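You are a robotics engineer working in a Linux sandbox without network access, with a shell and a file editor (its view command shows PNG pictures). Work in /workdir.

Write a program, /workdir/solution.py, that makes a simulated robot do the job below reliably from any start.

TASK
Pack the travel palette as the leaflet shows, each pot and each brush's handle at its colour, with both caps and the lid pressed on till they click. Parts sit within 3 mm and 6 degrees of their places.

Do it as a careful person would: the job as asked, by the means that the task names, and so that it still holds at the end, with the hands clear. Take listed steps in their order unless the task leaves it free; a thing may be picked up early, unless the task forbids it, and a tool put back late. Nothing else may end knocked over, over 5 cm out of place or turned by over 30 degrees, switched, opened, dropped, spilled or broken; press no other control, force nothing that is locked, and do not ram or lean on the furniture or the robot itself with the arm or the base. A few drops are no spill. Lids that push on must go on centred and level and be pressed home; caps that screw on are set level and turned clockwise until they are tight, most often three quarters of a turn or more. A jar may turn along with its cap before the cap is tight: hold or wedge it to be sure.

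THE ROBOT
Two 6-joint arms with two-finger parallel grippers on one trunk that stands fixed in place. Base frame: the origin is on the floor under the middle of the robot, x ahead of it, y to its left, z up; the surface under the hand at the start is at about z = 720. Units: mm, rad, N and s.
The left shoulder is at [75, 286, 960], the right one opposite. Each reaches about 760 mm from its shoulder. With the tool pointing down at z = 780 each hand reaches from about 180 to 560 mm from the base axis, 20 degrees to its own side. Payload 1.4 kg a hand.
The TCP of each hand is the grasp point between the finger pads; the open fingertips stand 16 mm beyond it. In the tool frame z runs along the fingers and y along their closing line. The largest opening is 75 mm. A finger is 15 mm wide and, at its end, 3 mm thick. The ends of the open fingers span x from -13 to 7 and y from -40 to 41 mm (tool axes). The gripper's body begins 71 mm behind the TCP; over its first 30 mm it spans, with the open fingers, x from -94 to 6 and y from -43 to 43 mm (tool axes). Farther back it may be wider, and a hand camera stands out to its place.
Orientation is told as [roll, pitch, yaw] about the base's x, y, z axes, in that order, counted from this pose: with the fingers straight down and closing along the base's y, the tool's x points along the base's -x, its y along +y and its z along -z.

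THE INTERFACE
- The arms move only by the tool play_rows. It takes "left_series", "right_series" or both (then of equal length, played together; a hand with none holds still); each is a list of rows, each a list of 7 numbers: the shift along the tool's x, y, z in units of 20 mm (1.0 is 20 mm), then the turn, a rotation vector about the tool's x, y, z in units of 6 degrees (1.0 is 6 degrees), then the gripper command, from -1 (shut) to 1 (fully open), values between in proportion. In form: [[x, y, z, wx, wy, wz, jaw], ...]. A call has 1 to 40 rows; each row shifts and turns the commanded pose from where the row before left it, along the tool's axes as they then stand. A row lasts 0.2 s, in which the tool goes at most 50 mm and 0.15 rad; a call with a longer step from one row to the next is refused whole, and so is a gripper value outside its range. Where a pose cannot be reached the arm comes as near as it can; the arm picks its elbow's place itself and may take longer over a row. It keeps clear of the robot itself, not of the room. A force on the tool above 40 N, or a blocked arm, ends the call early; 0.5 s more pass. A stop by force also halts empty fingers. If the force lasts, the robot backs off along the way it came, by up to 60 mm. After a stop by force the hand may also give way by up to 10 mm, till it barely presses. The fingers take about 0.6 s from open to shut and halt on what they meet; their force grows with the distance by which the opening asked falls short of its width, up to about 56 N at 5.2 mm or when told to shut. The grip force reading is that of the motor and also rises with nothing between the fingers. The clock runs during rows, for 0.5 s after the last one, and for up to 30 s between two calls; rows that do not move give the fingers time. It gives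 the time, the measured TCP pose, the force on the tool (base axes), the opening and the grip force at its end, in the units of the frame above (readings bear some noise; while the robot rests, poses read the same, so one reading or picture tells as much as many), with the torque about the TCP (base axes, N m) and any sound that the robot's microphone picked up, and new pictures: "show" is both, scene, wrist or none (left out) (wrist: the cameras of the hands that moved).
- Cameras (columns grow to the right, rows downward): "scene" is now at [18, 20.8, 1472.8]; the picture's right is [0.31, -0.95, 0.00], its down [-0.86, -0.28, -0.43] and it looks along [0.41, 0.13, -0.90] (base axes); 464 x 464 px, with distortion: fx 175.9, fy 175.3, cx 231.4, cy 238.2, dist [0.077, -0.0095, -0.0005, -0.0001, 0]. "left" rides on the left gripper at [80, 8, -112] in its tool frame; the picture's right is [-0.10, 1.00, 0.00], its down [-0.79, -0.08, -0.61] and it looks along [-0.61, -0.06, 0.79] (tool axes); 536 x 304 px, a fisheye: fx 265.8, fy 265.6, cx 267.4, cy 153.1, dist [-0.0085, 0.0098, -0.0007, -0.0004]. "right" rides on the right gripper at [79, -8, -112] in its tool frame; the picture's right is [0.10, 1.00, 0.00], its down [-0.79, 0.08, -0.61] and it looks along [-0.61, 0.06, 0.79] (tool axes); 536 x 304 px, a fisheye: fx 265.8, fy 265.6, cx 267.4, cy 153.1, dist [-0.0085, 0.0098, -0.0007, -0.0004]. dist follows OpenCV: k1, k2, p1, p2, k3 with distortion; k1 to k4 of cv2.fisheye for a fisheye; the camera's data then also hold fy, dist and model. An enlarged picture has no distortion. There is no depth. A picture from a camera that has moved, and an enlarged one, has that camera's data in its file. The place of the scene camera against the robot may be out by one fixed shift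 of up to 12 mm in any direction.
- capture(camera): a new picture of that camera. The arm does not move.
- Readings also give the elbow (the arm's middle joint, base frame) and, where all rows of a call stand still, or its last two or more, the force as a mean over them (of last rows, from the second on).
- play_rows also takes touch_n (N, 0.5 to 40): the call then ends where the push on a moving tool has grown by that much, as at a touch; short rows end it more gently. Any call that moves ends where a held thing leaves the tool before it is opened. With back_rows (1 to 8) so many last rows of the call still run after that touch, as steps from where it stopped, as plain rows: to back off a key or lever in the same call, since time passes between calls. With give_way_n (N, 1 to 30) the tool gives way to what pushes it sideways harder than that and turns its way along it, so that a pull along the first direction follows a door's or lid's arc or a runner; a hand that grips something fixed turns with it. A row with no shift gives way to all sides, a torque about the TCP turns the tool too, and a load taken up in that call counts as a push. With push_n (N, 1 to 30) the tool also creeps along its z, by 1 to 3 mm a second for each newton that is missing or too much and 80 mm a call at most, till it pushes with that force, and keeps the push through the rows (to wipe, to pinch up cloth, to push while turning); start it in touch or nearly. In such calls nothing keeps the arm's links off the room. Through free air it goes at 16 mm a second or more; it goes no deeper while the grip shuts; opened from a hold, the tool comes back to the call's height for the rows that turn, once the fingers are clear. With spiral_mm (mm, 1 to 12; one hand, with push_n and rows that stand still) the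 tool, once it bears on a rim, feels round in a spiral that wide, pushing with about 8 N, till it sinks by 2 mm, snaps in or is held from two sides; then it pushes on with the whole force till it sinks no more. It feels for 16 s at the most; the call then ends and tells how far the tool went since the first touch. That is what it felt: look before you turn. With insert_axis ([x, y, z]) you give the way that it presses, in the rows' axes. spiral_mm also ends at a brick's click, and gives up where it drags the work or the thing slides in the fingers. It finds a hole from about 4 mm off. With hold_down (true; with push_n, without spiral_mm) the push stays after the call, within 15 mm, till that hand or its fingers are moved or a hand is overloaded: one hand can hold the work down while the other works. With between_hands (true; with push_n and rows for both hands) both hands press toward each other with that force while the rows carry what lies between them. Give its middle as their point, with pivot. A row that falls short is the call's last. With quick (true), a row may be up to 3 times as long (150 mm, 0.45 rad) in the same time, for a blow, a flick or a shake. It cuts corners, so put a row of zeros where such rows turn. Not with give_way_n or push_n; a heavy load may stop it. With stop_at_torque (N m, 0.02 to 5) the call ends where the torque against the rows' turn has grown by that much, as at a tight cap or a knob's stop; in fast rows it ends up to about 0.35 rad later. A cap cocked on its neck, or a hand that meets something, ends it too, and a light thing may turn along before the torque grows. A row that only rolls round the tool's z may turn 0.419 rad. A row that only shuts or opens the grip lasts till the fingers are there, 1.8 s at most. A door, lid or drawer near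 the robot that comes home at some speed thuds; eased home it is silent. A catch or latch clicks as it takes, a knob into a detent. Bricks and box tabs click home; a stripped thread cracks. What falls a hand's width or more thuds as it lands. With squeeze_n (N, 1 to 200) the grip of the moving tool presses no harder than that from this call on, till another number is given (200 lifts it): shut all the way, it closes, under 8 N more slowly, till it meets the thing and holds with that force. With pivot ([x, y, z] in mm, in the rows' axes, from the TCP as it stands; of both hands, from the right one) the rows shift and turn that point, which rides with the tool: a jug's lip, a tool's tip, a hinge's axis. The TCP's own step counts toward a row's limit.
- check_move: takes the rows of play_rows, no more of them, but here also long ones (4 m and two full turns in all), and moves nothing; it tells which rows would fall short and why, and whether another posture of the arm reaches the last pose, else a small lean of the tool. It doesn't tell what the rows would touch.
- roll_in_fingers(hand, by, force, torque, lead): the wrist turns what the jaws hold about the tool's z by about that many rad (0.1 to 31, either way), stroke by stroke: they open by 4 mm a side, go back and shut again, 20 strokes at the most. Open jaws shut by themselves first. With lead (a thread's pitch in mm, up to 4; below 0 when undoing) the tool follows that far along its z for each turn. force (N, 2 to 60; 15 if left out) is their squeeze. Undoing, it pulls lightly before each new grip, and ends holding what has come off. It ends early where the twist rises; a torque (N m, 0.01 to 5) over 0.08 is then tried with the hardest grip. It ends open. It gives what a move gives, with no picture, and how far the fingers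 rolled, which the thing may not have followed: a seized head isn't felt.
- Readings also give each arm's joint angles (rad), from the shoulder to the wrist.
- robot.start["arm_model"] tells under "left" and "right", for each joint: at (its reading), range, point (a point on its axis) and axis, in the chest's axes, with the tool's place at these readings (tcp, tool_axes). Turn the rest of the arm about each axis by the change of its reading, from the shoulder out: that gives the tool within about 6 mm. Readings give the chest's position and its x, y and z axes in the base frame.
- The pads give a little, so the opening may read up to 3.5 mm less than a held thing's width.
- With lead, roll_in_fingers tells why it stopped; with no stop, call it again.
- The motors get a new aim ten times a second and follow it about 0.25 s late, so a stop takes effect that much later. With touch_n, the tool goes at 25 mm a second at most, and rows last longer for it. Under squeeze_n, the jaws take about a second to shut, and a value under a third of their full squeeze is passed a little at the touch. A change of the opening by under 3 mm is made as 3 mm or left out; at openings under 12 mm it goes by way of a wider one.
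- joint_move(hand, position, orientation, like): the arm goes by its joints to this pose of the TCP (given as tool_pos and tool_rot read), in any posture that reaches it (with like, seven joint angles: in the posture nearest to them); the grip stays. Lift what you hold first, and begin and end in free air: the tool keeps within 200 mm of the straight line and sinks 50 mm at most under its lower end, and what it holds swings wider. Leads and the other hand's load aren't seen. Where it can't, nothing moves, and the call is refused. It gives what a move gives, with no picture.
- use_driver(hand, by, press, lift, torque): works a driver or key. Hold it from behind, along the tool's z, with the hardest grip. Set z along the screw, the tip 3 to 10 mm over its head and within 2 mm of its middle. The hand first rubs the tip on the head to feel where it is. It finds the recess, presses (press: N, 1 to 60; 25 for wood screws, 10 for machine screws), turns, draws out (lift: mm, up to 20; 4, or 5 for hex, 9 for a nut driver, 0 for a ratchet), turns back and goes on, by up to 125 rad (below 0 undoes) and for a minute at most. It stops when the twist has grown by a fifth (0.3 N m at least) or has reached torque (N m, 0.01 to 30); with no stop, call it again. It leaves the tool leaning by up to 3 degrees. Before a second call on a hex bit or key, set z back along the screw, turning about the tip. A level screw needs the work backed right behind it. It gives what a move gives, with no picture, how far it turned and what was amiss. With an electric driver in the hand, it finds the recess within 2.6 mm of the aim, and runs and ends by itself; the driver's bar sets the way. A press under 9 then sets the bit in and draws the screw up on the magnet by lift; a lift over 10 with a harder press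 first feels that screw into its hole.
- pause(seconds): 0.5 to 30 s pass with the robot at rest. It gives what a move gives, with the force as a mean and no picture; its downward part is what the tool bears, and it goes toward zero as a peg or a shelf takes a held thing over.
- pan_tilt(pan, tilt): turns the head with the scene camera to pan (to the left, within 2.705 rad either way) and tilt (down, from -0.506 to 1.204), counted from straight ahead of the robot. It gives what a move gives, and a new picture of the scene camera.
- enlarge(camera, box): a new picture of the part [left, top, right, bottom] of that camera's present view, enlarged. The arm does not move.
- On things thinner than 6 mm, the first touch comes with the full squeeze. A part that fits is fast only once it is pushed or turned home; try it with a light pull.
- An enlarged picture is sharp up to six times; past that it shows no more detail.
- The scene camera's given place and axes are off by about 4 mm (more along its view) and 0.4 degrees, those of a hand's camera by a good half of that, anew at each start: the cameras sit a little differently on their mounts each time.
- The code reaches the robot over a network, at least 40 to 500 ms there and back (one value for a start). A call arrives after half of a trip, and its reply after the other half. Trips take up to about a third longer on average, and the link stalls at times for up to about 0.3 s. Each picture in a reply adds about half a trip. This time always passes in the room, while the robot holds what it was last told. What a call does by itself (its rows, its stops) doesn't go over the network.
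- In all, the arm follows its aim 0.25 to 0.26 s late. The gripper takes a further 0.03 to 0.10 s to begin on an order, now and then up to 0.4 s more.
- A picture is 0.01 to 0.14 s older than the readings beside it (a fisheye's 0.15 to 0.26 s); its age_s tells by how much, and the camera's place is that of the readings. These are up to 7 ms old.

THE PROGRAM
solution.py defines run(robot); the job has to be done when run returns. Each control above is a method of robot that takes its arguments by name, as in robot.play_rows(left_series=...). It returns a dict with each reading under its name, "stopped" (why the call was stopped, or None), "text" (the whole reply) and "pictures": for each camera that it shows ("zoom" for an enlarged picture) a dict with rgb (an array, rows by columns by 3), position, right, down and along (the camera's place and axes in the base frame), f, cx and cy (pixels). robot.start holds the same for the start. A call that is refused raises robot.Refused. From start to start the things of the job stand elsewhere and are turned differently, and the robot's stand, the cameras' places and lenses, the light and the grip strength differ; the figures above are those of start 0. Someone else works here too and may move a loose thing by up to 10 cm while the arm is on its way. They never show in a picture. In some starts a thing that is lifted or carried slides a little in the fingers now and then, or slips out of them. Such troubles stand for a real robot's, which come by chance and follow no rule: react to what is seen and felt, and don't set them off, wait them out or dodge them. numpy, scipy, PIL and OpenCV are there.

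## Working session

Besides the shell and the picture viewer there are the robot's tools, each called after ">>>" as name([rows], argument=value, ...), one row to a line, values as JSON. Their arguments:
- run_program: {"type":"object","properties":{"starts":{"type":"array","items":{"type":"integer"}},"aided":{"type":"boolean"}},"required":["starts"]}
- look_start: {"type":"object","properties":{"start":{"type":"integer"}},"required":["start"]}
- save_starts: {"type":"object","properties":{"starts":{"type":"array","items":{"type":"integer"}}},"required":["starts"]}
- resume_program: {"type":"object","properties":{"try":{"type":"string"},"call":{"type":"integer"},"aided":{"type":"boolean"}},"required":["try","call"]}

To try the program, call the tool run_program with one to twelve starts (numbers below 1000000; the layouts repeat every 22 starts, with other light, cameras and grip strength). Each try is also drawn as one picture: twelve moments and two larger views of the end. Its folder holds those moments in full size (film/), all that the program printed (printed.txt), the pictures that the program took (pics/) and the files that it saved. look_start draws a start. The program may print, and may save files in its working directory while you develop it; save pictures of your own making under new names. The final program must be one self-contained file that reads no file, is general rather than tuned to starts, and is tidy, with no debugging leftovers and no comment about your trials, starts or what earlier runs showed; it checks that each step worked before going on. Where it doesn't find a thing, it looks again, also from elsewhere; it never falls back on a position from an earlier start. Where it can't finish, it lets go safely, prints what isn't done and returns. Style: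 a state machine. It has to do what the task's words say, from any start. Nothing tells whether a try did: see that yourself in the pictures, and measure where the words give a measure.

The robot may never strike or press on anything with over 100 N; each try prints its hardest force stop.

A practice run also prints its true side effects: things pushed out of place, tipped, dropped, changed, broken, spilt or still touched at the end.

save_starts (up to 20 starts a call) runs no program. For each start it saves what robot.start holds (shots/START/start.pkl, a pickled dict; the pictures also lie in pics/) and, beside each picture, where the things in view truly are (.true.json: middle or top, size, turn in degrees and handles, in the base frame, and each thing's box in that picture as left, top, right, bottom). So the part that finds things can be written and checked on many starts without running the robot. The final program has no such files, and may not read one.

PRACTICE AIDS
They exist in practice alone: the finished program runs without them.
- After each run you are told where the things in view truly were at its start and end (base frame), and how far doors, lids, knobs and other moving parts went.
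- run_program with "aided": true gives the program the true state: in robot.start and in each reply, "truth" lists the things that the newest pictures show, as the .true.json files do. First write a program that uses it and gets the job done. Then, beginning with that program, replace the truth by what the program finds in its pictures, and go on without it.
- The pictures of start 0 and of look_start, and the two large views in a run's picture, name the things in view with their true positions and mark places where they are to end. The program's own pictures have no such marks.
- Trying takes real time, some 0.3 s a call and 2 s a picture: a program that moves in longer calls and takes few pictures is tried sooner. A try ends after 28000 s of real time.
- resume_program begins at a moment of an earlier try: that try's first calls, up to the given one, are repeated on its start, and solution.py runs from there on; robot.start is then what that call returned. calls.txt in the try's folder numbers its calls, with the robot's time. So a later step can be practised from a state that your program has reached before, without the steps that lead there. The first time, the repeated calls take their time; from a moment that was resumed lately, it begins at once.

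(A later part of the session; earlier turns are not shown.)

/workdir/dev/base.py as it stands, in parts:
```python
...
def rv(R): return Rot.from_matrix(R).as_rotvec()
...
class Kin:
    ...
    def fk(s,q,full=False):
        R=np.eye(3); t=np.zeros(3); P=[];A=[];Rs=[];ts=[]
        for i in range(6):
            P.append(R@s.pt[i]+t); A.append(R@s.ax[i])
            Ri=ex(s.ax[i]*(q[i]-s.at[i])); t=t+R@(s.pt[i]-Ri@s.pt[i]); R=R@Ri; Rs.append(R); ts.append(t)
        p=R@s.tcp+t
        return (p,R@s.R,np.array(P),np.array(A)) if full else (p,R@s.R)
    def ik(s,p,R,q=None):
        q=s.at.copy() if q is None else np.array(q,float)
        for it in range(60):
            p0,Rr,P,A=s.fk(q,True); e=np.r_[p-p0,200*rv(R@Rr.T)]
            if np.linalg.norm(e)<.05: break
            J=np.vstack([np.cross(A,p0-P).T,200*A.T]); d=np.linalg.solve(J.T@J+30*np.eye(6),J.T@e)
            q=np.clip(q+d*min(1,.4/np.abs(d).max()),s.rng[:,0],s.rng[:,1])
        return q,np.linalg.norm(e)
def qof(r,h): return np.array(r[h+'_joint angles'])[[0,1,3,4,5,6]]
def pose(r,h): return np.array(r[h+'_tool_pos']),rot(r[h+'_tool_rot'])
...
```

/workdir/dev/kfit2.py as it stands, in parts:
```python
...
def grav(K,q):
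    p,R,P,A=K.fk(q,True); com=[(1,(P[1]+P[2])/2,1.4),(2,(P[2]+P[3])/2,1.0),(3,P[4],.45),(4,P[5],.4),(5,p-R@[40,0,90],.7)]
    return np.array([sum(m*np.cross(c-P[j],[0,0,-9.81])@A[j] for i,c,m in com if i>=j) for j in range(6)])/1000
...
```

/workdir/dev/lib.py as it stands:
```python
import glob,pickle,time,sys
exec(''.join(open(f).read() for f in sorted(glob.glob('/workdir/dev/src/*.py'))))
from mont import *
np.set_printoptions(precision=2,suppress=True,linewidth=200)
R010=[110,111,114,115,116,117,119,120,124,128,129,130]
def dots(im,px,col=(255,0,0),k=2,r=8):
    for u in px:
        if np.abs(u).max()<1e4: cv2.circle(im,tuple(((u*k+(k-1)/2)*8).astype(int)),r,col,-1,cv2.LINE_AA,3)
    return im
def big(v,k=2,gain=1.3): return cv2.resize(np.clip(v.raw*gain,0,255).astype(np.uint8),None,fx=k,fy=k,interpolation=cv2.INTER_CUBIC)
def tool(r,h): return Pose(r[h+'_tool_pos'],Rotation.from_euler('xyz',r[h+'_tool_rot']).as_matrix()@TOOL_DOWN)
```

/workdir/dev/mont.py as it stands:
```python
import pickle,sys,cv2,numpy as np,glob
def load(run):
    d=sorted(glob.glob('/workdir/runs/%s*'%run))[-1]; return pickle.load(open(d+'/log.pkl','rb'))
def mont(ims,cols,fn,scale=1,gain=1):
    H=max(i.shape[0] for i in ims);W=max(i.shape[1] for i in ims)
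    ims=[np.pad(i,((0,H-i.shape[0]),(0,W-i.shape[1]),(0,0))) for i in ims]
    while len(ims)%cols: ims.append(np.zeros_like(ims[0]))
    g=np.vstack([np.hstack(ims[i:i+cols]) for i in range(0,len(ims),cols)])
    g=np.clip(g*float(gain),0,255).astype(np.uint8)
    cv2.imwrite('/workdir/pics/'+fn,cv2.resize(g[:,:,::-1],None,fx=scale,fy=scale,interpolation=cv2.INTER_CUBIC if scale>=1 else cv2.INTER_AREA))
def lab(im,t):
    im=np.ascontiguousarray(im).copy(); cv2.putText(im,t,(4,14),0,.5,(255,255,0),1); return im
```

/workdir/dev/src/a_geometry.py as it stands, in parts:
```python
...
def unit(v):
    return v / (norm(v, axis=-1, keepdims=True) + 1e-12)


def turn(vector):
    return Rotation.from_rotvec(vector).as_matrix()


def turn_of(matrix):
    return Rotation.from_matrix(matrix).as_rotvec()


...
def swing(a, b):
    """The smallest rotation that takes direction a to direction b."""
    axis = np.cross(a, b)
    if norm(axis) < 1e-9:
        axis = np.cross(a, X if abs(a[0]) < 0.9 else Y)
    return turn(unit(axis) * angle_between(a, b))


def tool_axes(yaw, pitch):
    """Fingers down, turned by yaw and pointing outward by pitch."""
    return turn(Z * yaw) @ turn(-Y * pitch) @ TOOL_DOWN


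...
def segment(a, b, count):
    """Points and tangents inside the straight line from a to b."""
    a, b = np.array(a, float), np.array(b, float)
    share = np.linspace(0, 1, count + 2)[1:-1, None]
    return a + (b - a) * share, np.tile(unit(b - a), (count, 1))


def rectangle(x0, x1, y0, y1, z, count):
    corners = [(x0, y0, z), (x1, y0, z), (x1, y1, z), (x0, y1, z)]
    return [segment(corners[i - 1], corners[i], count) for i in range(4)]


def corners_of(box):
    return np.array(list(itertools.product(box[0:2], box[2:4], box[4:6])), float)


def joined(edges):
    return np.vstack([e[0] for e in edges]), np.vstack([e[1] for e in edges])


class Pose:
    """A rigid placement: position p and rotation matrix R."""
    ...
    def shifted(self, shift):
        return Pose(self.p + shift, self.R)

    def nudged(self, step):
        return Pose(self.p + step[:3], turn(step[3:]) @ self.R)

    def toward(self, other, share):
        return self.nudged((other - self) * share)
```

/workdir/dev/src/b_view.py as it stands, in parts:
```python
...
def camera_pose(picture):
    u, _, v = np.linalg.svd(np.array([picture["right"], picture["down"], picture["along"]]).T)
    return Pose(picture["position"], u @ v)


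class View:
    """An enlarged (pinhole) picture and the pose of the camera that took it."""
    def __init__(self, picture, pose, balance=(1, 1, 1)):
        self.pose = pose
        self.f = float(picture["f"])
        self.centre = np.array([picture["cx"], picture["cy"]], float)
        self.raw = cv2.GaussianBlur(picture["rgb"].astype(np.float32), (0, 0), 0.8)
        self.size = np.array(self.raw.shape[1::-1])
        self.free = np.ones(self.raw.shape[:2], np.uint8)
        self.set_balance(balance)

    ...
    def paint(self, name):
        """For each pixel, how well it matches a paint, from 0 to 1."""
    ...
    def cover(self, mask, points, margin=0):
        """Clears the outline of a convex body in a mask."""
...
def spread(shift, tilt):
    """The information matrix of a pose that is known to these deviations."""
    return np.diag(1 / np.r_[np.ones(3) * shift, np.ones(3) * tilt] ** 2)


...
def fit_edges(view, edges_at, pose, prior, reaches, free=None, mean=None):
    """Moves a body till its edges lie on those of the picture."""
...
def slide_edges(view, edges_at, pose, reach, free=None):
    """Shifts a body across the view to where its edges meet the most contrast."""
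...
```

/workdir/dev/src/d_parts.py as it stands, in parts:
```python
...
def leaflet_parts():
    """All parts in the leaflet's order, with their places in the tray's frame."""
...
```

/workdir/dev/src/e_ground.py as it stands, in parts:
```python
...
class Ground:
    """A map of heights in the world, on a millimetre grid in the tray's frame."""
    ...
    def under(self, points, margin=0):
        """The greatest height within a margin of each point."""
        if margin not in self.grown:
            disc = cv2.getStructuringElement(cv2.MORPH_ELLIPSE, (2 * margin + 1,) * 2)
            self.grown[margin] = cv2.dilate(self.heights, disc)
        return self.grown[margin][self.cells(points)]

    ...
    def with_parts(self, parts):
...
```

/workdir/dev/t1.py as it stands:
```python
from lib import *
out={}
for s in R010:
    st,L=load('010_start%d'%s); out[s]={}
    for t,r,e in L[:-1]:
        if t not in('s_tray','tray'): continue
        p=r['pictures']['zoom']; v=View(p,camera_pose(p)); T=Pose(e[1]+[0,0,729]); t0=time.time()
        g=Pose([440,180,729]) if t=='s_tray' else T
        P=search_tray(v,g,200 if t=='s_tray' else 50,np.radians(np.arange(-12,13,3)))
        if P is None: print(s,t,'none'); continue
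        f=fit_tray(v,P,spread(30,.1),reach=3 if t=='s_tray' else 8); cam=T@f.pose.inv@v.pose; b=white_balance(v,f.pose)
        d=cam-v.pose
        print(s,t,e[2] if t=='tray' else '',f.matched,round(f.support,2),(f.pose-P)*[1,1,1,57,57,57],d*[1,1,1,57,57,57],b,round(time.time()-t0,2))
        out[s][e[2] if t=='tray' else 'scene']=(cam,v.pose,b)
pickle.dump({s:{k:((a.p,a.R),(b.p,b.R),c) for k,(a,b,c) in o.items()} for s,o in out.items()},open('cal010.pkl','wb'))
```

```bash
cd /workdir/dev
cat > t9.py <<'E'
from base import *
exec(open('kfit2.py').read().split('for run,')[0])
for run,(st,D) in out.items():
  for h in('left','right'):
    K=Kin(st,h); d=[x for x in D if x['h']==h]
    if run.endswith('2') and h=='left': print(K.at,K.rng.T,K.pt,K.ax,K.tcp,sep='\n')
    for x in d:
        tp,tR=pose(x['r'],h); x['q'],_=K.ik(tp,tR,qof(x['r'],h)); x['cp']=tR.T@(x['p0']-tp); x['cR']=tR.T@x['R0']; x['g']=grav(K,x['q'])
    cp=np.mean([x['cp'] for x in d],0); cR=Rot.from_matrix([x['cR'] for x in d]).mean().as_matrix()
    res_=[]
    for b in(None,.003,.006,.012):
        Js=[];Es=[];s=np.zeros(6);pq=d[0]['q']
        for x in d:
            if b: s=np.clip(s+(x['q']-pq)/b,-1,1); pq=x['q']
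            p,R,P,A=K.fk(x['q'],True); pc=p+R@cp; Rc=R@cR; tip=x['p']-x['R']@cR.T@cp
            J=np.vstack([np.cross(A,p-P).T,100*A.T]); e=np.r_[tip-p,100*rv(x['R']@Rc.T)]
            M=np.zeros((6,6)); M[:3,:3]=R; M[3:,3:]=100*R; M[:3,3:]=np.cross(R.T,p-pc).T
            B=np.zeros((6,6)); B[:3,:3]=np.eye(3); B[3:,3:]=100*np.eye(3); B[:3,3:]=np.cross(np.eye(3),p-P[0]).T
            L=np.zeros((6,2)); L[:3,0]=(P[2]-P[1])/264; L[:3,1]=(P[3]-P[2])/252
            x['J']=J;Js.append(np.hstack([J,J*x['g'],M,B,L,J*np.tanh(x['g']/.05),J*s]));Es.append(e)
        Js=np.array(Js);Es=np.array(Es)
        sd=np.array([.04]*6+[.02]*6+[2]*3+[.004]*3+[6]*3+[.01]*3+[3,3]+[0,0,0,.01,.01,.01]+[.01]*6); A=Js*sd; H=np.eye(len(sd)); bb=0
        for x,a,e in zip(d,A,Es):
            W=np.linalg.inv(x['J']@np.diag(np.array([3,2,2,3,3,5])**2*1e-6)@x['J'].T+np.diag([.4,.4,.4,.1,.1,.1])**2); H+=a.T@W@a; bb=bb+a.T@W@e
        t=np.linalg.solve(H,bb); res=Es-A@t; rq=np.array([np.linalg.solve(x['J'].T@x['J']+np.eye(6)*300,x['J'].T@r) for x,r in zip(d,res)]); v=t*sd
        if b in(None,.006): print(run[4:],h,b,'res',res.std(0)[:3],'q',np.round(rq.std(0)*1e3,1),'play',np.round(v[-6:]*1e3,1),'g',np.round(v[7:12]*1e3),'sg',np.round(v[29:32]*1e3))
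E
python3 t9.py
```

```text
[0.83 0.41 1.33 1.39 1.57 0.82]
[[-2.58 -1.54  0.03 -1.54  0.03 -2.06]
 [ 3.02  2.06  3.05  1.54  3.11  2.06]]
[[  59.9  299.9  919.1]
 [  73.4  285.2  960. ]
 [ 144.7  207.9 1202.2]
 [ 315.2   22.9 1219.4]
 [ 342.3   -6.4 1145.6]
 [ 315.7   22.5 1110.1]]
[[ 0.    0.   -1.  ]
 [ 0.74  0.68  0.  ]
 [ 0.74  0.68  0.  ]
 [ 0.74  0.68  0.  ]
 [ 0.68 -0.74  0.  ]
 [-0.    0.    1.  ]]
[272.3  22.5 978.9]
start2 left None res [0.98 1.88 0.62] q [5.1 4.6 6.5 5.5 3.8 9.1] play [0. 0. 0. 0. 0. 0.] g [ 0. -3. 14. 25.  0.] sg [20.  2.  1.]
start2 left 0.006 res [1.01 1.25 0.68] q [3.5 4.4 5.7 5.2 3.3 6.7] play [-4.2 -2.2 -3.3 -2.6 -3.  -6.8] g [ 0. -1. 12. 12.  0.] sg [20.  1.  1.]
start2 right None res [1.46 1.81 0.92] q [ 4.   5.3  9.   6.8  3.3 11.5] play [0. 0. 0. 0. 0. 0.] g [-3.  8.  7. 34.  0.] sg [-1.  0.  0.]
start2 right 0.006 res [1.23 1.35 1.09] q [2.8 4.7 8.1 6.5 2.8 9. ] play [-3.6 -3.7 -5.2 -3.2 -2.9 -9.3] g [-2.  4.  8. 32. -0.] sg [-0. -2. -0.]
start5 left None res [0.83 0.91 0.53] q [2.7 2.3 4.  3.  2.1 3.7] play [0. 0. 0. 0. 0. 0.] g [ 0.  2.  4. 18. -0.] sg [ 6.  1. -0.]
start5 left 0.006 res [0.72 0.62 0.56] q [1.8 2.1 3.7 2.8 1.8 2.9] play [-2.3 -1.3 -1.5 -1.3 -2.1 -2.7] g [ 0.  3.  3.  5. -0.] sg [ 7. -0. -0.]
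start5 right None res [1.05 1.04 1.17] q [2.5 2.  3.8 3.2 1.5 3.8] play [0. 0. 0. 0. 0. 0.] g [-1.  2. 10.  2.  0.] sg [-5.  1.  0.]
start5 right 0.006 res [0.86 0.9  1.1 ] q [1.8 2.1 3.7 3.  1.3 3. ] play [-2.2  0.2 -1.  -1.  -1.4 -3. ] g [-1.  3.  8. -1.  0.] sg [-5. -0.  0.]
start13 left None res [1.73 1.24 0.97] q [2.9 4.3 9.1 3.1 1.5 4.1] play [0. 0. 0. 0. 0. 0.] g [ 3. -8.  4.  6.  0.] sg [ 8. -0.  0.]
start13 left 0.006 res [1.65 1.17 0.99] q [2.6 4.  8.5 2.8 1.3 4.1] play [-1.7  1.   4.1  1.4 -1.4 -0.6] g [ 3. -7.  4. -1.  0.] sg [ 8. -1.  0.]
start13 right None res [0.8  0.79 0.65] q [2.5 1.7 1.8 1.5 1.4 1.1] play [0. 0. 0. 0. 0. 0.] g [ 1. -2.  5.  5. -0.] sg [-1.  0. -0.]
start13 right 0.006 res [0.52 0.57 0.62] q [1.5 1.5 1.7 1.4 1.2 0.9] play [-2.5 -1.1 -0.6 -0.3 -1.3 -1. ] g [ 1. -3.  5.  3.  0.] sg [-1. -1.  0.]
```

```bash
cd /workdir/dev; cat > src/f_arm.py <<'E'
# ---------------------------------------------------------------- the arms

class Trouble(Exception):
    """A step didn't go as planned."""


class Dropped(Trouble):
    """The part left the fingers."""


# A finger in the tool's frame, from its tip back: z, far side x, thickness. Its near side is straight.
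FINGER = np.array([(16, -5, 2.2), (12, -8, 2.6), (8, -11.9, 3.3), (4, -15.5, 4.0), (0, -18.7, 4.75),
                   (-6, -22.5, 5.8), (-12, -26.5, 6.8), (-25, -45, 12.15), (-40, -70, 18.6),
                   (-54, -94, 24.1), (-66, -94, 27)])
FINGER_NEAR, FULL_OPENING = 5.8, 75.0
GRIPPER_BODY = (-94, 7, -62, 62, -100, -60)
# Links' masses (kg) for the gravity term of the error model: upper arm, forearm, wrist, roll, gripper.
MASSES = (1.4, 1.0, 0.45, 0.4, 0.7)


def finger_slices(opening, side):
    return np.array([[(x, side * (opening / 2 + y), z) for x in (far, FINGER_NEAR) for y in (0, thick)]
                     for z, far, thick in FINGER])


def finger_outline(opening):
    """The fingers' edges as their own camera sees them against the background."""
    edges = []
    for side in (1, -1):
        slices = finger_slices(opening, side)
        edges += [segment(a, b, 3) for a, b in zip(slices[1:9, 3], slices[2:10, 3])]
        edges += [segment(a, b, 3) for a, b in zip(slices[2:6, 0], slices[3:7, 0])]
    points, tangents = joined(edges)
    return lambda pose, eye: (pose(points), tangents @ pose.R.T)


def apply(matrices, vectors):
    return np.einsum("...ij,...j->...i", matrices, vectors)


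def skew(v):
    return np.cross(np.eye(3), v[..., None, :])


class Linkage:
    """An arm's nominal kinematics, for many postures at once."""
    JOINTS = [0, 1, 3, 4, 5, 6]

    def __init__(self, start, hand):
        model, chest = start["arm_model"][hand], np.array(start["chest position"])
        self.at, self.limits, points, axes = (np.array(model[key])[self.JOINTS] for key in ("at", "range", "point", "axis"))
        self.points, self.axes = points + chest, unit(axes)
        u, _, v = np.linalg.svd(np.array(model["tool_axes"]).T)
        self.tool = Pose(np.array(model["tcp"]) + chest, u @ v)

    def chain(self, q):
        """The tool's positions and rotations, and the joints' points and axes."""
        R, shift, points, axes = np.tile(np.eye(3), (len(q), 1, 1)), np.zeros((len(q), 3)), [], []
        for point, axis, angle in zip(self.points, self.axes, (q - self.at).T):
            points.append(R @ point + shift)
            axes.append(R @ axis)
            cross, angle = skew(axis), angle[:, None, None]
            R = R @ (np.eye(3) + np.sin(angle) * cross + (1 - np.cos(angle)) * (cross @ cross))
            shift = points[-1] - R @ point
        return R @ self.tool.p + shift, R @ self.tool.R, np.stack(points, 1), np.stack(axes, 1)

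    @staticmethod
    def jacobian(p, points, axes):
        return np.concatenate([np.cross(axes, p[:, None] - points), axes], 2).transpose(0, 2, 1)

    def first_guess(self, p, R):
        def heading(v):
            return np.arctan2(v[..., 1], v[..., 0])
        q = np.tile([0, 0.7, 1.3, 1.3, self.at[4], 0], (len(p), 1))
        swung = heading(p - 200 * R[:, :, 2] - self.points[0]) - heading(self.points[3] - self.points[0])
        q[:, 0] = self.at[0] + swung * np.sign(self.axes[0, 2])
        rolled = heading(R[:, :, 1]) - heading(self.tool.R[:, 1]) - swung
        q[:, 5] = self.at[5] + rolled * np.sign(self.axes[5, 2])
        q[:, [0, 5]] = (q[:, [0, 5]] + np.pi) % (2 * np.pi) - np.pi
        return q

    def solve(self, p, R, q=None, rounds=12):
        """Joint angles for tool poses, and by how much they miss."""
        q = self.first_guess(p, R) if q is None else q
        weight = np.r_[1, 1, 1, 200, 200, 200]
        for _ in range(rounds):
            reached, rotation, points, axes = self.chain(q)
            miss = np.c_[p - reached, turn_of(R @ rotation.transpose(0, 2, 1))] * weight
            if np.abs(miss).max() < 0.02:
                break
            J = self.jacobian(reached, points, axes) * weight[:, None]
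            Jt = J.transpose(0, 2, 1)
            step = np.linalg.solve(Jt @ J + 30 * np.eye(6), Jt @ miss[..., None])[..., 0]
            q = np.clip(q + step / np.maximum(1, np.abs(step).max(1, keepdims=True) / 0.4), *self.limits.T)
        return q, norm(miss, axis=1)

    def error_terms(self, q, lash):
        """How the tool's true pose differs from its reading for one unit of each error of the arm."""
        p, R, points, axes = self.chain(q)
        J = self.jacobian(p, points, axes)
        centres = np.stack([points[:, 1:3].mean(1), points[:, 2:4].mean(1), points[:, 4], points[:, 5],
                            p - R @ [40, 0, 90]], 1)
        moments = np.cross(centres[:, None] - points[:, :, None], -9.81e-3 * Z) * np.triu(np.ones((6, 5)), -1)[..., None]
        load = np.einsum("njmk,m,njk->nj", moments, MASSES, axes)[:, None]
        rigid = np.zeros((len(q), 6, 11))
        rigid[:, :, :6] = np.eye(6)
        rigid[:, :3, 3:6] = -skew(p - points[:, 0])
        rigid[:, 3:, 6:9] = R
        rigid[:, :3, 9:] = unit(np.diff(points[:, 1:4], axis=1)).transpose(0, 2, 1)
        return np.concatenate([J, J, J * load, J * np.tanh(load / 0.05), J * lash, rigid], 2)


# Deviations of those errors: passing ones, joint offsets, sag, play under load, play on reversal,
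# the base's shift and tilt, the camera's turn on its mount, and the links' lengths.
PASSING = np.array([0.0025, 0.002, 0.003, 0.003, 0.002, 0.005])
ERROR_SPREAD = np.r_[PASSING, [0.035] * 6, 0, 0.003, 0.006, 0.02, 0.02, 0, 0, 0, 0, 0.01, 0.003, 0,
                     0.003, 0.0015, 0.0015, 0.0015, 0.002, 0.005, [7] * 3, [0.008] * 3, [0.004] * 3, 2, 2]


class Arm:
    """Moves one arm to true poses in the world, by way of a learnt model of its errors."""

    def __init__(self, robot, hand):
        self.robot, self.hand = robot, hand
        self.side = 1 if hand == "left" else -1
        self.links = Linkage(robot.start, hand)
        self.errors, self.doubt = np.zeros(len(ERROR_SPREAD)), np.diag(ERROR_SPREAD ** 2)
        self.q, self.lash = self.links.at, np.zeros(6)
        self.read(robot.start)
        self.command, self.jaw = self.reading, 1.0
        self.mount = self.given_mount = self.reading.inv @ camera_pose(robot.start["pictures"][hand])
        self.balance, self.calibrated = np.ones(3), False
        self.least_opening = None

    def read(self, reply):
        self.opening = reply[self.hand + "_opening"]
        self.force = np.array(reply[self.hand + "_contact_force"])
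        rotation = Rotation.from_euler("xyz", reply[self.hand + "_tool_rot"]).as_matrix() @ TOOL_DOWN
        self.take_reading(Pose(reply[self.hand + "_tool_pos"], rotation),
                          np.array(reply[self.hand + "_joint angles"])[Linkage.JOINTS])

    def take_reading(self, reading, near):
        q = self.links.solve(reading.p[None], reading.R[None], near[None])[0][0]
        keep = np.ones(len(self.errors))
        keep[:6] = np.exp(-(np.abs(q - self.q) + 0.3 * norm(q - self.q) + 0.002) / 0.15)
        self.errors *= keep
        self.doubt *= np.outer(keep, keep)
        self.doubt[:6, :6] += np.diag(PASSING ** 2 * (1 - keep[:6] ** 2))
        self.lash = np.clip(self.lash + (q - self.q) / 0.006, -1, 1)
        self.reading, self.q = reading, q
        self.terms = self.links.error_terms(q[None], self.lash)[0]

    @property
    def tool(self):
        return self.reading.nudged(self.terms @ self.errors)

    @property
    def camera(self):
        return self.tool @ self.mount

    def learn(self, seen, true, information, leeway):
        """Updates the error model: a thing was seen at one pose and is, within a leeway, at another."""
        weight = np.linalg.solve(np.eye(6) + information @ np.diag(np.square(leeway)), information)
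        for _ in range(2):
            in_hand, lever = self.tool.inv @ seen, np.eye(6)
            lever[:3, 3:] = -skew(seen.p - self.tool.p)
            H = lever @ self.terms
            gain = self.doubt @ H.T @ np.linalg.solve(np.eye(6) + weight @ H @ self.doubt @ H.T, weight / 2 * 2)
            self.errors = self.errors + gain @ (true - seen)
            seen = self.tool @ in_hand
            if norm((true - seen)[3:]) < 0.02 or norm(gain @ (true - seen)) < 1e-9:
                break
        self.doubt = self.doubt - gain @ H @ self.doubt
        self.doubt = (self.doubt + self.doubt.T) / 2

    def postures(self, p, R):
        """Joint angles that truly bring the tool to these poses, and by how much they miss."""
        q, _ = self.links.solve(p, R, rounds=7)
        error = self.links.error_terms(q, np.zeros(6))[:, :, 6:] @ self.errors[6:]
        return self.links.solve(p - error[:, :3], turn(-error[:, 3:]) @ R, q, rounds=7)

    def reading_for(self, pose):
        """What the arm will read when the tool is truly at a pose."""
        near = norm((pose - self.tool) * [1, 1, 1, 100, 100, 100]) < 100
        reading, q = pose, self.q[None] if near else None
        for _ in range(3):
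            q, _ = self.links.solve(reading.p[None], reading.R[None], q)
            errors = self.errors.copy()
            errors[:6] *= np.exp(-np.abs(q[0] - self.q) / 0.15)
            lash = np.clip(self.lash + (q[0] - self.q) / 0.006, -1, 1)
            reading = pose.nudged(-self.links.error_terms(q, lash)[0] @ errors)
        return reading

    def play(self, commands, **options):
        """Plays one row for each commanded pose; gives the reply."""
        rows = []
        for command in commands:
            step, self.command = self.command.inv @ command, command
            rows.append([float(v) for v in (*step.p / 20, *turn_of(step.R) / (6 * DEG), self.jaw)])
        reply = self.robot.play_rows(**{self.hand + "_series": rows}, **options)
        self.read(reply)
        if reply["stopped"]:
            self.command = self.reading
        if self.least_opening and self.opening < self.least_opening:
            raise Dropped("the %s hand lost its part" % self.hand)
        return reply

    def glide(self, legs):
        """Commands straight legs (pose, mm a row) and comes to rest."""
        commands, last = [], self.command
        for command, pace in legs:
            step = command - last
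            count = int(np.ceil(max(norm(step[:3]) / pace, norm(step[3:]) / 0.11, 1e-3)))
            commands += [last.toward(command, (i + 1) / count) for i in range(count)]
            last = command
        commands.append(last)
        for first in range(0, len(commands), 40):
            stopped = self.play(commands[first:first + 40])["stopped"]
            if stopped:
                raise Trouble("the %s arm was stopped: %s" % (self.hand, stopped))

    def move(self, *legs):
        """Goes through true poses (pose, mm a row) in free air."""
        legs = [(self.reading_for(pose), pace) for pose, pace in legs]
        for _ in range(3):
            self.glide(legs)
            miss, legs = self.command - self.reading, legs[-1:]
            if norm(miss[:3]) < 8 and norm(miss[3:]) < 0.06:
                return
            self.command = self.reading
        raise Trouble("the %s arm falls short of its aim" % self.hand)

    def step(self, pose, pace=6):
        """Adds to the command what is still missing to a true pose nearby."""
        self.glide([(self.command.nudged(self.reading_for(pose) - self.reading), pace)])

    def settle(self, pose, tolerance, tries=4):
        """Works against the joints' friction till the tool is at a true pose."""
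        for _ in range(tries):
            miss = pose - self.tool
            if norm(miss[:3]) < tolerance and norm(miss[3:]) < 0.012 * tolerance:
                break
            self.step(pose)

    def set_opening(self, opening, **options):
        self.jaw, self.least_opening = float(np.clip(2 * opening / FULL_OPENING - 1, -1, 1)), None
        self.play([self.command] * 2, **options)

    def look(self, box=(134, 24, 402, 190)):
        """A view from the hand's camera, with the hand itself masked."""
        picture = self.robot.enlarge(camera=self.hand, box=list(box))["pictures"]["zoom"]
        self.take_reading(camera_pose(picture) @ self.given_mount.inv, self.q)
        view = View(picture, self.camera, self.balance)
        view.cover(view.free, self.tool(corners_of(GRIPPER_BODY)), 6)
        view.between_fingers = view.free.copy()
        for side in (1, -1):
            slices = self.tool(finger_slices(self.opening, side))
            for pair in zip(slices, slices[1:]):
                view.cover(view.free, np.vstack(pair), 5 if self.calibrated else 14)
        return view

    def find_fingers(self, view):
        """Corrects the camera's place on its mount by where the open fingers show in a view."""
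        outline, everywhere = finger_outline(self.opening), np.ones_like(view.free)
        start = slide_edges(view, outline, self.tool, 14, everywhere)
        fit = fit_edges(view, outline, start, spread(3, 0.002), (6, 4, 2, 2), everywhere, self.tool)
        shift = self.tool.inv(fit.pose.p)
        if fit.support < 0.75 or norm(shift) > 8:
            return False
        self.mount = self.mount.shifted(-shift)
        view.pose = self.camera
        return True

    def outline(self, opening):
        """Points of the hand that may touch something, in the tool's frame."""
        points = []
        for side in (1, -1):
            slices = finger_slices(opening, side)
            share = np.linspace(0, len(slices) - 1, 17)
            points += [np.stack([np.interp(share, np.arange(len(slices)), slices[:, corner, k]) for k in range(3)], 1)
                       for corner in range(4)]
        points.append(joined(rectangle(*GRIPPER_BODY[:4], GRIPPER_BODY[5], 5))[0])
        points.append(self.mount(corners_of((-17, 17, -17, 17, -24, 4))))
        return np.vstack(points)


E
python3 - <<'E'
s=open('/workdir/dev/src/f_arm.py').read()
a=s.index('        for _ in range(2):\n            in_hand'); b=s.index('        self.doubt = self.doubt - gain')
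s=s[:a]+'''        lever = np.eye(6)
        lever[:3, 3:] = -skew(seen.p - self.tool.p)
        H, in_hand, before = lever @ self.terms, self.tool.inv @ seen, self.errors
        gain = self.doubt @ H.T @ np.linalg.solve(np.eye(6) + weight @ H @ self.doubt @ H.T, weight)
        for _ in range(3):
            self.errors = before + gain @ ((true - self.tool @ in_hand) + H @ (self.errors - before))
'''+s[b:]
open('/workdir/dev/src/f_arm.py','w').write(s)
s=open('/workdir/dev/src/b_view.py').read()
s=s.replace('''        self.free = np.ones(self.raw.shape[:2], np.uint8)
''','''        self.free = self.between_fingers = np.ones(self.raw.shape[:2], np.uint8)
''')
open('/workdir/dev/src/b_view.py','w').write(s)
E
cat > src/g_plan.py <<'E'
# ---------------------------------------------------------------- planning

WIDTH = {"pot": 34.3, "cap": 34.6, "brush": 9.2, "lid": 13.3}
SQUEEZE = {"pot": 25, "cap": 25, "brush": 20, "lid": 45}
STEP_COST, NO_WAY = 3.0, 1e3


def opening_to_take(part):
    return WIDTH[part.kind] + (15 if part.kind != "lid" else 26)


def opening_to_leave(part):
    return WIDTH[part.kind] + (7 if part.kind != "brush" else 5)


def grips(part):
    """Poses of the tool in the part's frame."""
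    def grip(R, point, depth):
        return Pose(point - R[:, 2] * depth, R)

    def over(tip_z, pitch, depth):
        """Takes an upright thing about its axis, the lowest of the fingertips at tip_z."""
        lift = (16 - depth) * np.cos(pitch) + 5.5 * abs(np.sin(pitch))
        return grip(tool_axes(0, pitch), Z * (tip_z + lift), depth)
    pitches = np.radians(np.arange(-30, 53, 5))
    if part.kind == "cap":
        return [over(2.5 - CAP_HALF, pitch, 11) for pitch in pitches]
    if part.kind == "lid":
        return [over(2.5 - HANDLE_HALF[2], pitch, 9) for pitch in pitches]
    if part.kind == "brush":
        return [grip(swing(X, Z) @ tool_axes(yaw, pitch), Z * station, 11)
                for yaw in (0, np.pi) for pitch in pitches for station in (-20, -5)]
    upright = [over(15.5 - POT_HALF, pitch, 4 if pitch < 38 * DEG else 8) for pitch in pitches]
    return upright + [grip(tool_axes(0, side * pitch * DEG), Z * 3, 7) for side in (1, -1) for pitch in range(55, 141, 5)]


def alike(part, pose):
    """All poses that put the part in the same place."""
    if part.kind == "brush":
        return [pose]
    if part.kind == "lid":
        return [pose, pose @ Pose(R=turn(Z * np.pi))]
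    if abs(pose.axis[2]) < 0.5:
        across = unit(np.cross(Z, pose.axis))
        return [Pose(pose.p, np.c_[np.cross(y, pose.axis), y, pose.axis]) for y in (across, -across)]
    return [Pose(pose.p, swing(Z, pose.axis) @ turn(Z * spin)) for spin in np.radians(np.arange(0, 360, 12))]


@dataclass
class Move:
    """One pick and place: the part's poses before and after, and the tool's pose in the part's frame."""
    arm: Arm
    grip: Pose
    source: Pose
    place: Pose
    final: bool


class Planner:
    """Finds the cheapest chain of moves that takes a part to its place."""

    def __init__(self, arms, ground, part, others):
        self.arms, self.part, self.bare = arms, part, ground
        self.ground = ground.with_parts(others)
        self.grips = grips(part)

    def costs(self, arm, p, R, opening):
        """What it costs to have the tool at these poses: for reach, lean and want of room."""
        cost = np.full(len(p), NO_WAY)
        index = np.flatnonzero((R[:, 2, 2] < -0.62) & (norm((p - 240 * R[:, :, 2] - arm.links.points[0])[:, :2], axis=1) < 590))
        points = p[index, None] + arm.outline(opening) @ R[index].transpose(0, 2, 1)
        room = {margin: (points[..., 2] - self.ground.under(points, margin)).min(1) for margin in (1, 3, 6, 10)}
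        crowding = 2.5 * (room[3] < 1) + 0.8 * (room[6] < 1) + 0.3 * (room[10] < 1)
        index, crowding = index[room[1] > 0.5], crowding[room[1] > 0.5]
        if len(index):
            q, miss = arm.postures(p[index] + 25 * Z, R[index])
            slack = np.minimum(q - arm.links.limits[:, 0], arm.links.limits[:, 1] - q)
            lean = np.arccos(np.clip(-R[index, 2, 2], -1, 1))
            total = (crowding + (lean / (28 * DEG)) ** 2 + 3 * np.clip(-R[index, 2, 0] - 0.1, 0, 1) ** 0 * (R[index, 2, 0] > 0.05) * 0.1
                     + 0.25 * q[:, 5] ** 2 + 8 * np.clip(0.8 - q[:, 2], 0, 1) ** 2 + 12 * np.clip(0.3 - slack, 0, 1).max(1) ** 2)
            cost[index] = np.where((miss < 1) & (q[:, 2] > 0.3) & (slack.min(1) > 0.04), total, NO_WAY)
        return cost

    def table(self, arm, poses, opening, extra=0.0):
        """For each grip, the cheapest of these poses of the part: costs and poses."""
        R, p = np.array([pose.R for pose in poses])[:, None], np.array([pose.p for pose in poses])[:, None]
        tool_p = p + apply(R, np.array([grip.p for grip in self.grips]))
        tool_R = R @ np.array([grip.R for grip in self.grips])
        cost = self.costs(arm, tool_p.reshape(-1, 3), tool_R.reshape(-1, 3, 3), opening).reshape(len(poses), -1)
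        cost += np.reshape(extra, (-1, 1))
        return cost.min(0), [poses[i] for i in cost.argmin(0)]

    def spots(self, count):
        """Free, flat spots on the board that are near to both arms."""
        grid = np.array(list(itertools.product(np.arange(-139, 140, 20), np.arange(-410, 200, 10), [0])), float)
        points = self.bare.tray(grid)
        points = points[self.ground.under(points, 24) < BOARD_Z + 1]
        reach = np.max([norm((points - arm.links.points[0])[:, :2], axis=1) for arm in self.arms], axis=0)
        chosen = []
        for point in points[np.argsort(reach + 60 * (self.ground.under(points, 55) > BOARD_Z + LIP + 2))]:
            if len(chosen) < count and all(norm(point - other) > 45 for other in chosen):
                chosen.append(point)
        return chosen

    def set_on(self, spot, R):
        return Pose(spot - Z * (self.part.shape.hull @ R[2]).min(), R)

    def stations(self, count):
        """Resting places on the way: the poses there, and (pose, cost) for each way to set the part down."""
        stations, toppled = [], self.part.pose.axis[2] < 0.5
        for spot in self.spots(count):
            upright = alike(self.part, self.set_on(spot, np.eye(3)))
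            leans = (0, -8, 8, -16, 16) if toppled else (0,)
            stations.append((upright, [(self.set_on(spot, pose.R @ turn(Y * lean * DEG)), (lean / 10) ** 2)
                                       for pose in upright for lean in leans]))
            for heading in np.radians(np.arange(0, 360, 30)) if toppled else ():
                lying = alike(self.part, self.set_on(spot, turn(Z * heading) @ swing(Z, X)))
                leans = (0,) if self.part.pose.axis[2] > -0.5 else (0, -10, 10)
                stations.append((lying, [(self.set_on(spot, pose.R @ turn(Y * lean * DEG)), (lean / 10) ** 2)
                                         for pose in lying for lean in leans]))
        return stations

    def first_move(self, goal, spots=0):
        """The first move of the cheapest chain by way of so many spots, and the chain's cost."""
        part = self.part
        goals = alike(part, goal)
        if part.kind == "brush":
            goals = [Pose(goal.p, swing(part.pose.axis, goal.axis) @ part.pose.R)]
        stations = [(alike(part, part.pose), []), *self.stations(spots), ([], [(pose, 0) for pose in goals])]
        best, first = np.full((len(stations),) * 2, NO_WAY), {}
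        for arm in self.arms:
            leave = {i: self.table(arm, poses, opening_to_take(part)) for i, (poses, _) in enumerate(stations) if poses}
            arrive = {j: self.table(arm, [way[0] for way in ways], opening_to_leave(part), [way[1] for way in ways])
                      for j, (_, ways) in enumerate(stations) if ways}
            for i, j in itertools.product(leave, arrive):
                total = leave[i][0] + arrive[j][0] + STEP_COST
                k = total.argmin()
                if total[k] < best[i, j]:
                    best[i, j] = total[k]
                    first[i, j] = Move(arm, self.grips[k], leave[i][1][k], arrive[j][1][k], j == len(stations) - 1)
        rest = np.r_[np.full(len(stations) - 1, NO_WAY), 0]
        for _ in range(4):
            rest = np.minimum(rest, (best + rest).min(1))
        j = 1 + (best[0] + rest)[1:].argmin()
        return (first[0, j], rest[0]) if rest[0] < NO_WAY else (None, NO_WAY)

    def plan(self, goal):
        move, cost = self.first_move(goal)
        for spots in () if self.part.slim else (2, 6):
            if cost > 2 * STEP_COST + (0.5 if spots == 2 else 14):
                move, cost = self.first_move(goal, spots)
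        return move


E
python3 - <<'E'
s=open('/workdir/dev/src/g_plan.py').read()
s=s.replace("3 * np.clip(-R[index, 2, 0] - 0.1, 0, 1) ** 0 * (R[index, 2, 0] > 0.05) * 0.1","0.3 * (R[index, 2, 0] > 0.05)")
open('/workdir/dev/src/g_plan.py','w').write(s)
E
cat > t10.py <<'E'
from lib import *
import json
class Fake:
    def __init__(s,st): s.start=st
def layout(s):
    T={}
    for f in glob.glob(f'/workdir/shots/{s}/pics/*.true.json'):
        for t in json.load(open(f))['things']: T[t['name']]=t
    c=np.array(T['sable brush']['centre'])+[7,291,0]; c=np.round((c[:2]-[15,30])/50)*50+[15,30]; tray=Pose([*c,729]); parts=leaflet_parts()
    for p in parts:
        x=T.get('travel palette lid' if p.kind=='lid' else p.name)
        if x is None: assert p.kind=='lid'; x=dict(centre=[c[0],c[1]+315],yaw=0)
        if p.kind=='lid': p.pose=Pose([*x['centre'][:2],769],turn(Z*x['yaw']*DEG))
        elif p.kind=='brush': p.pose=Pose([*x['centre'][:2],749],swing(Z,X))
        elif x['tilt']>80: p.pose=Pose([*x['centre'][:2],737.3],swing(Z,X))
        elif p.kind=='cap': p.pose=Pose(x['centre'],turn(-Y*x['tilt']*DEG))
        else: p.pose=Pose([*x['centre'][:2],x['foot_top_z'][0]+18.25])
    return tray,parts
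def yp(P): return '%d/%d'%(np.degrees(np.arctan2(-P.R[0,1],P.R[1,1])),np.degrees(np.arcsin(-P.R[2,0])))
if __name__=='__main__':
  for s in [int(a) for a in sys.argv[1:]]:
    st=pickle.load(open(f'/workdir/shots/{s}/start.pkl','rb')); arms=[Arm(Fake(st),h) for h in('left','right')]; tray,parts=layout(s); g=Ground(tray); out=[]; t0=time.time()
    for p in parts:
        o=p.paint[:3]+p.kind[0]+':'
        for k in range(5):
            m=Planner(arms,g,p,[x for x in parts if x is not p]).plan(tray@p.goal)
            if m is None: o+='NONE'; break
            o+=' %s%s>%s'%(m.arm.hand[0].upper(),yp(m.source@m.grip),yp(m.place@m.grip))+('' if m.final else '@%d,%d'%tuple(m.place.p[:2]))
            p.pose=m.place if m.place.axis[2]<.5 else Pose([*m.place.p[:2],m.place.p[2] if m.final else 729+(18.25 if p.kind=='pot' else 5.7)],m.place.R if p.slim else np.eye(3))
            if m.final: break
        p.pose=tray@p.goal; out.append(o)
    print(s,tray.p[:2],'%.0fs'%(time.time()-t0),' | '.join(out))
E
python3 t10.py 4 6 10 20 7
```

```text
4 [515. 230.] 14s redp: L-36/45>-48/45 | grep: R12/0>24/0@376,-50 L-48/14>0/14 | blap: R12/29>36/29@376,-50 L-48/14>0/14 | blup: L-48/25>-36/25 | yelp: R12/34>48/34 | orap: R24/50>59/50 | brop: L-48/35>0/35 | whip: R12/0>24/0@376,-50 L-48/10>48/9 | whic: L-134/3>12/19 | bluc: L-48/14>0/14 | blab: L0/15>0/15 | purb: L0/10>0/10 | orab: L0/20>0/20 | azul: L0/10>-90/10
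6 [465. 230.] 16s redp: R24/10>59/10@326,0 L-48/10>36/9 | grep: L-48/35>-12/35 | blap: R12/24>48/24@326,0 L-48/5>-12/5 | blup: L-48/19>-36/19 | yelp: R12/29>59/29 | orap: R0/40>119/40@326,0 R119/-39>12/49 | brop: L-48/25>0/25 | whip: L-59/25>-36/25 | whic: L-59/19>12/19 | bluc: L-72/5>12/5 | blab: L0/5>0/5 | purb: L0/0>0/0 | orab: L0/10>0/10 | azul: L0/0>-90/0
10 [515.  80.] 16s redp: R-59/35>36/34 | grep: R0/0>12/0@376,0 L-24/25>-12/25 | blap: R0/25>24/25@376,0 L-24/20>0/19 | blup: R12/0>12/0@376,0 L-24/20>-36/19 | yelp: R0/10>36/9 | orap: R0/45>0/45 | brop: R0/25>36/24 | whip: R0/0>12/0@376,0 L-12/10>-48/10 | whic: R0/35>48/34 | bluc: R0/5>0/5@376,0 L0/14>-12/14 | blab: R0/15>0/15 | purb: R0/10>0/10 | orab: R0/5>0/5 | azul: L0/10>-90/10
20 [365. 280.] 14s redp: L-48/10>36/9 | grep: L-59/14>0/14 | blap: L-48/35>0/35 | blup: L-59/0>12/0 | yelp: L-48/25>-59/25 | orap: R0/20>119/20@226,0 R119/-39>108/50 | brop: L-48/5>-12/5 | whip: L-59/10>48/9 | whic: L-72/0>24/0 | bluc: L-32/11>12/-9 | blab: L0/0>0/0 | purb: L0/0>0/0 | orab: L0/0>0/0 | azul: L0/0>-90/0
7 [415. 280.] 11s redp: L-36/19>36/19 | grep: L-48/19>0/19 | blap: R24/10>59/10@276,70 L-24/0>-12/0 | blup: L-48/0>12/0 | yelp: L-48/29>-59/29 | orap: L-36/29>0/29 | brop: L-48/10>36/9 | whip: L-59/10>48/9 | whic: L-10/13>24/-15 | bluc: L-59/0>12/0 | blab: L0/0>0/0 | purb: L0/0>0/0 | orab: L0/0>0/0 | azul: L0/0>-90/0
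```

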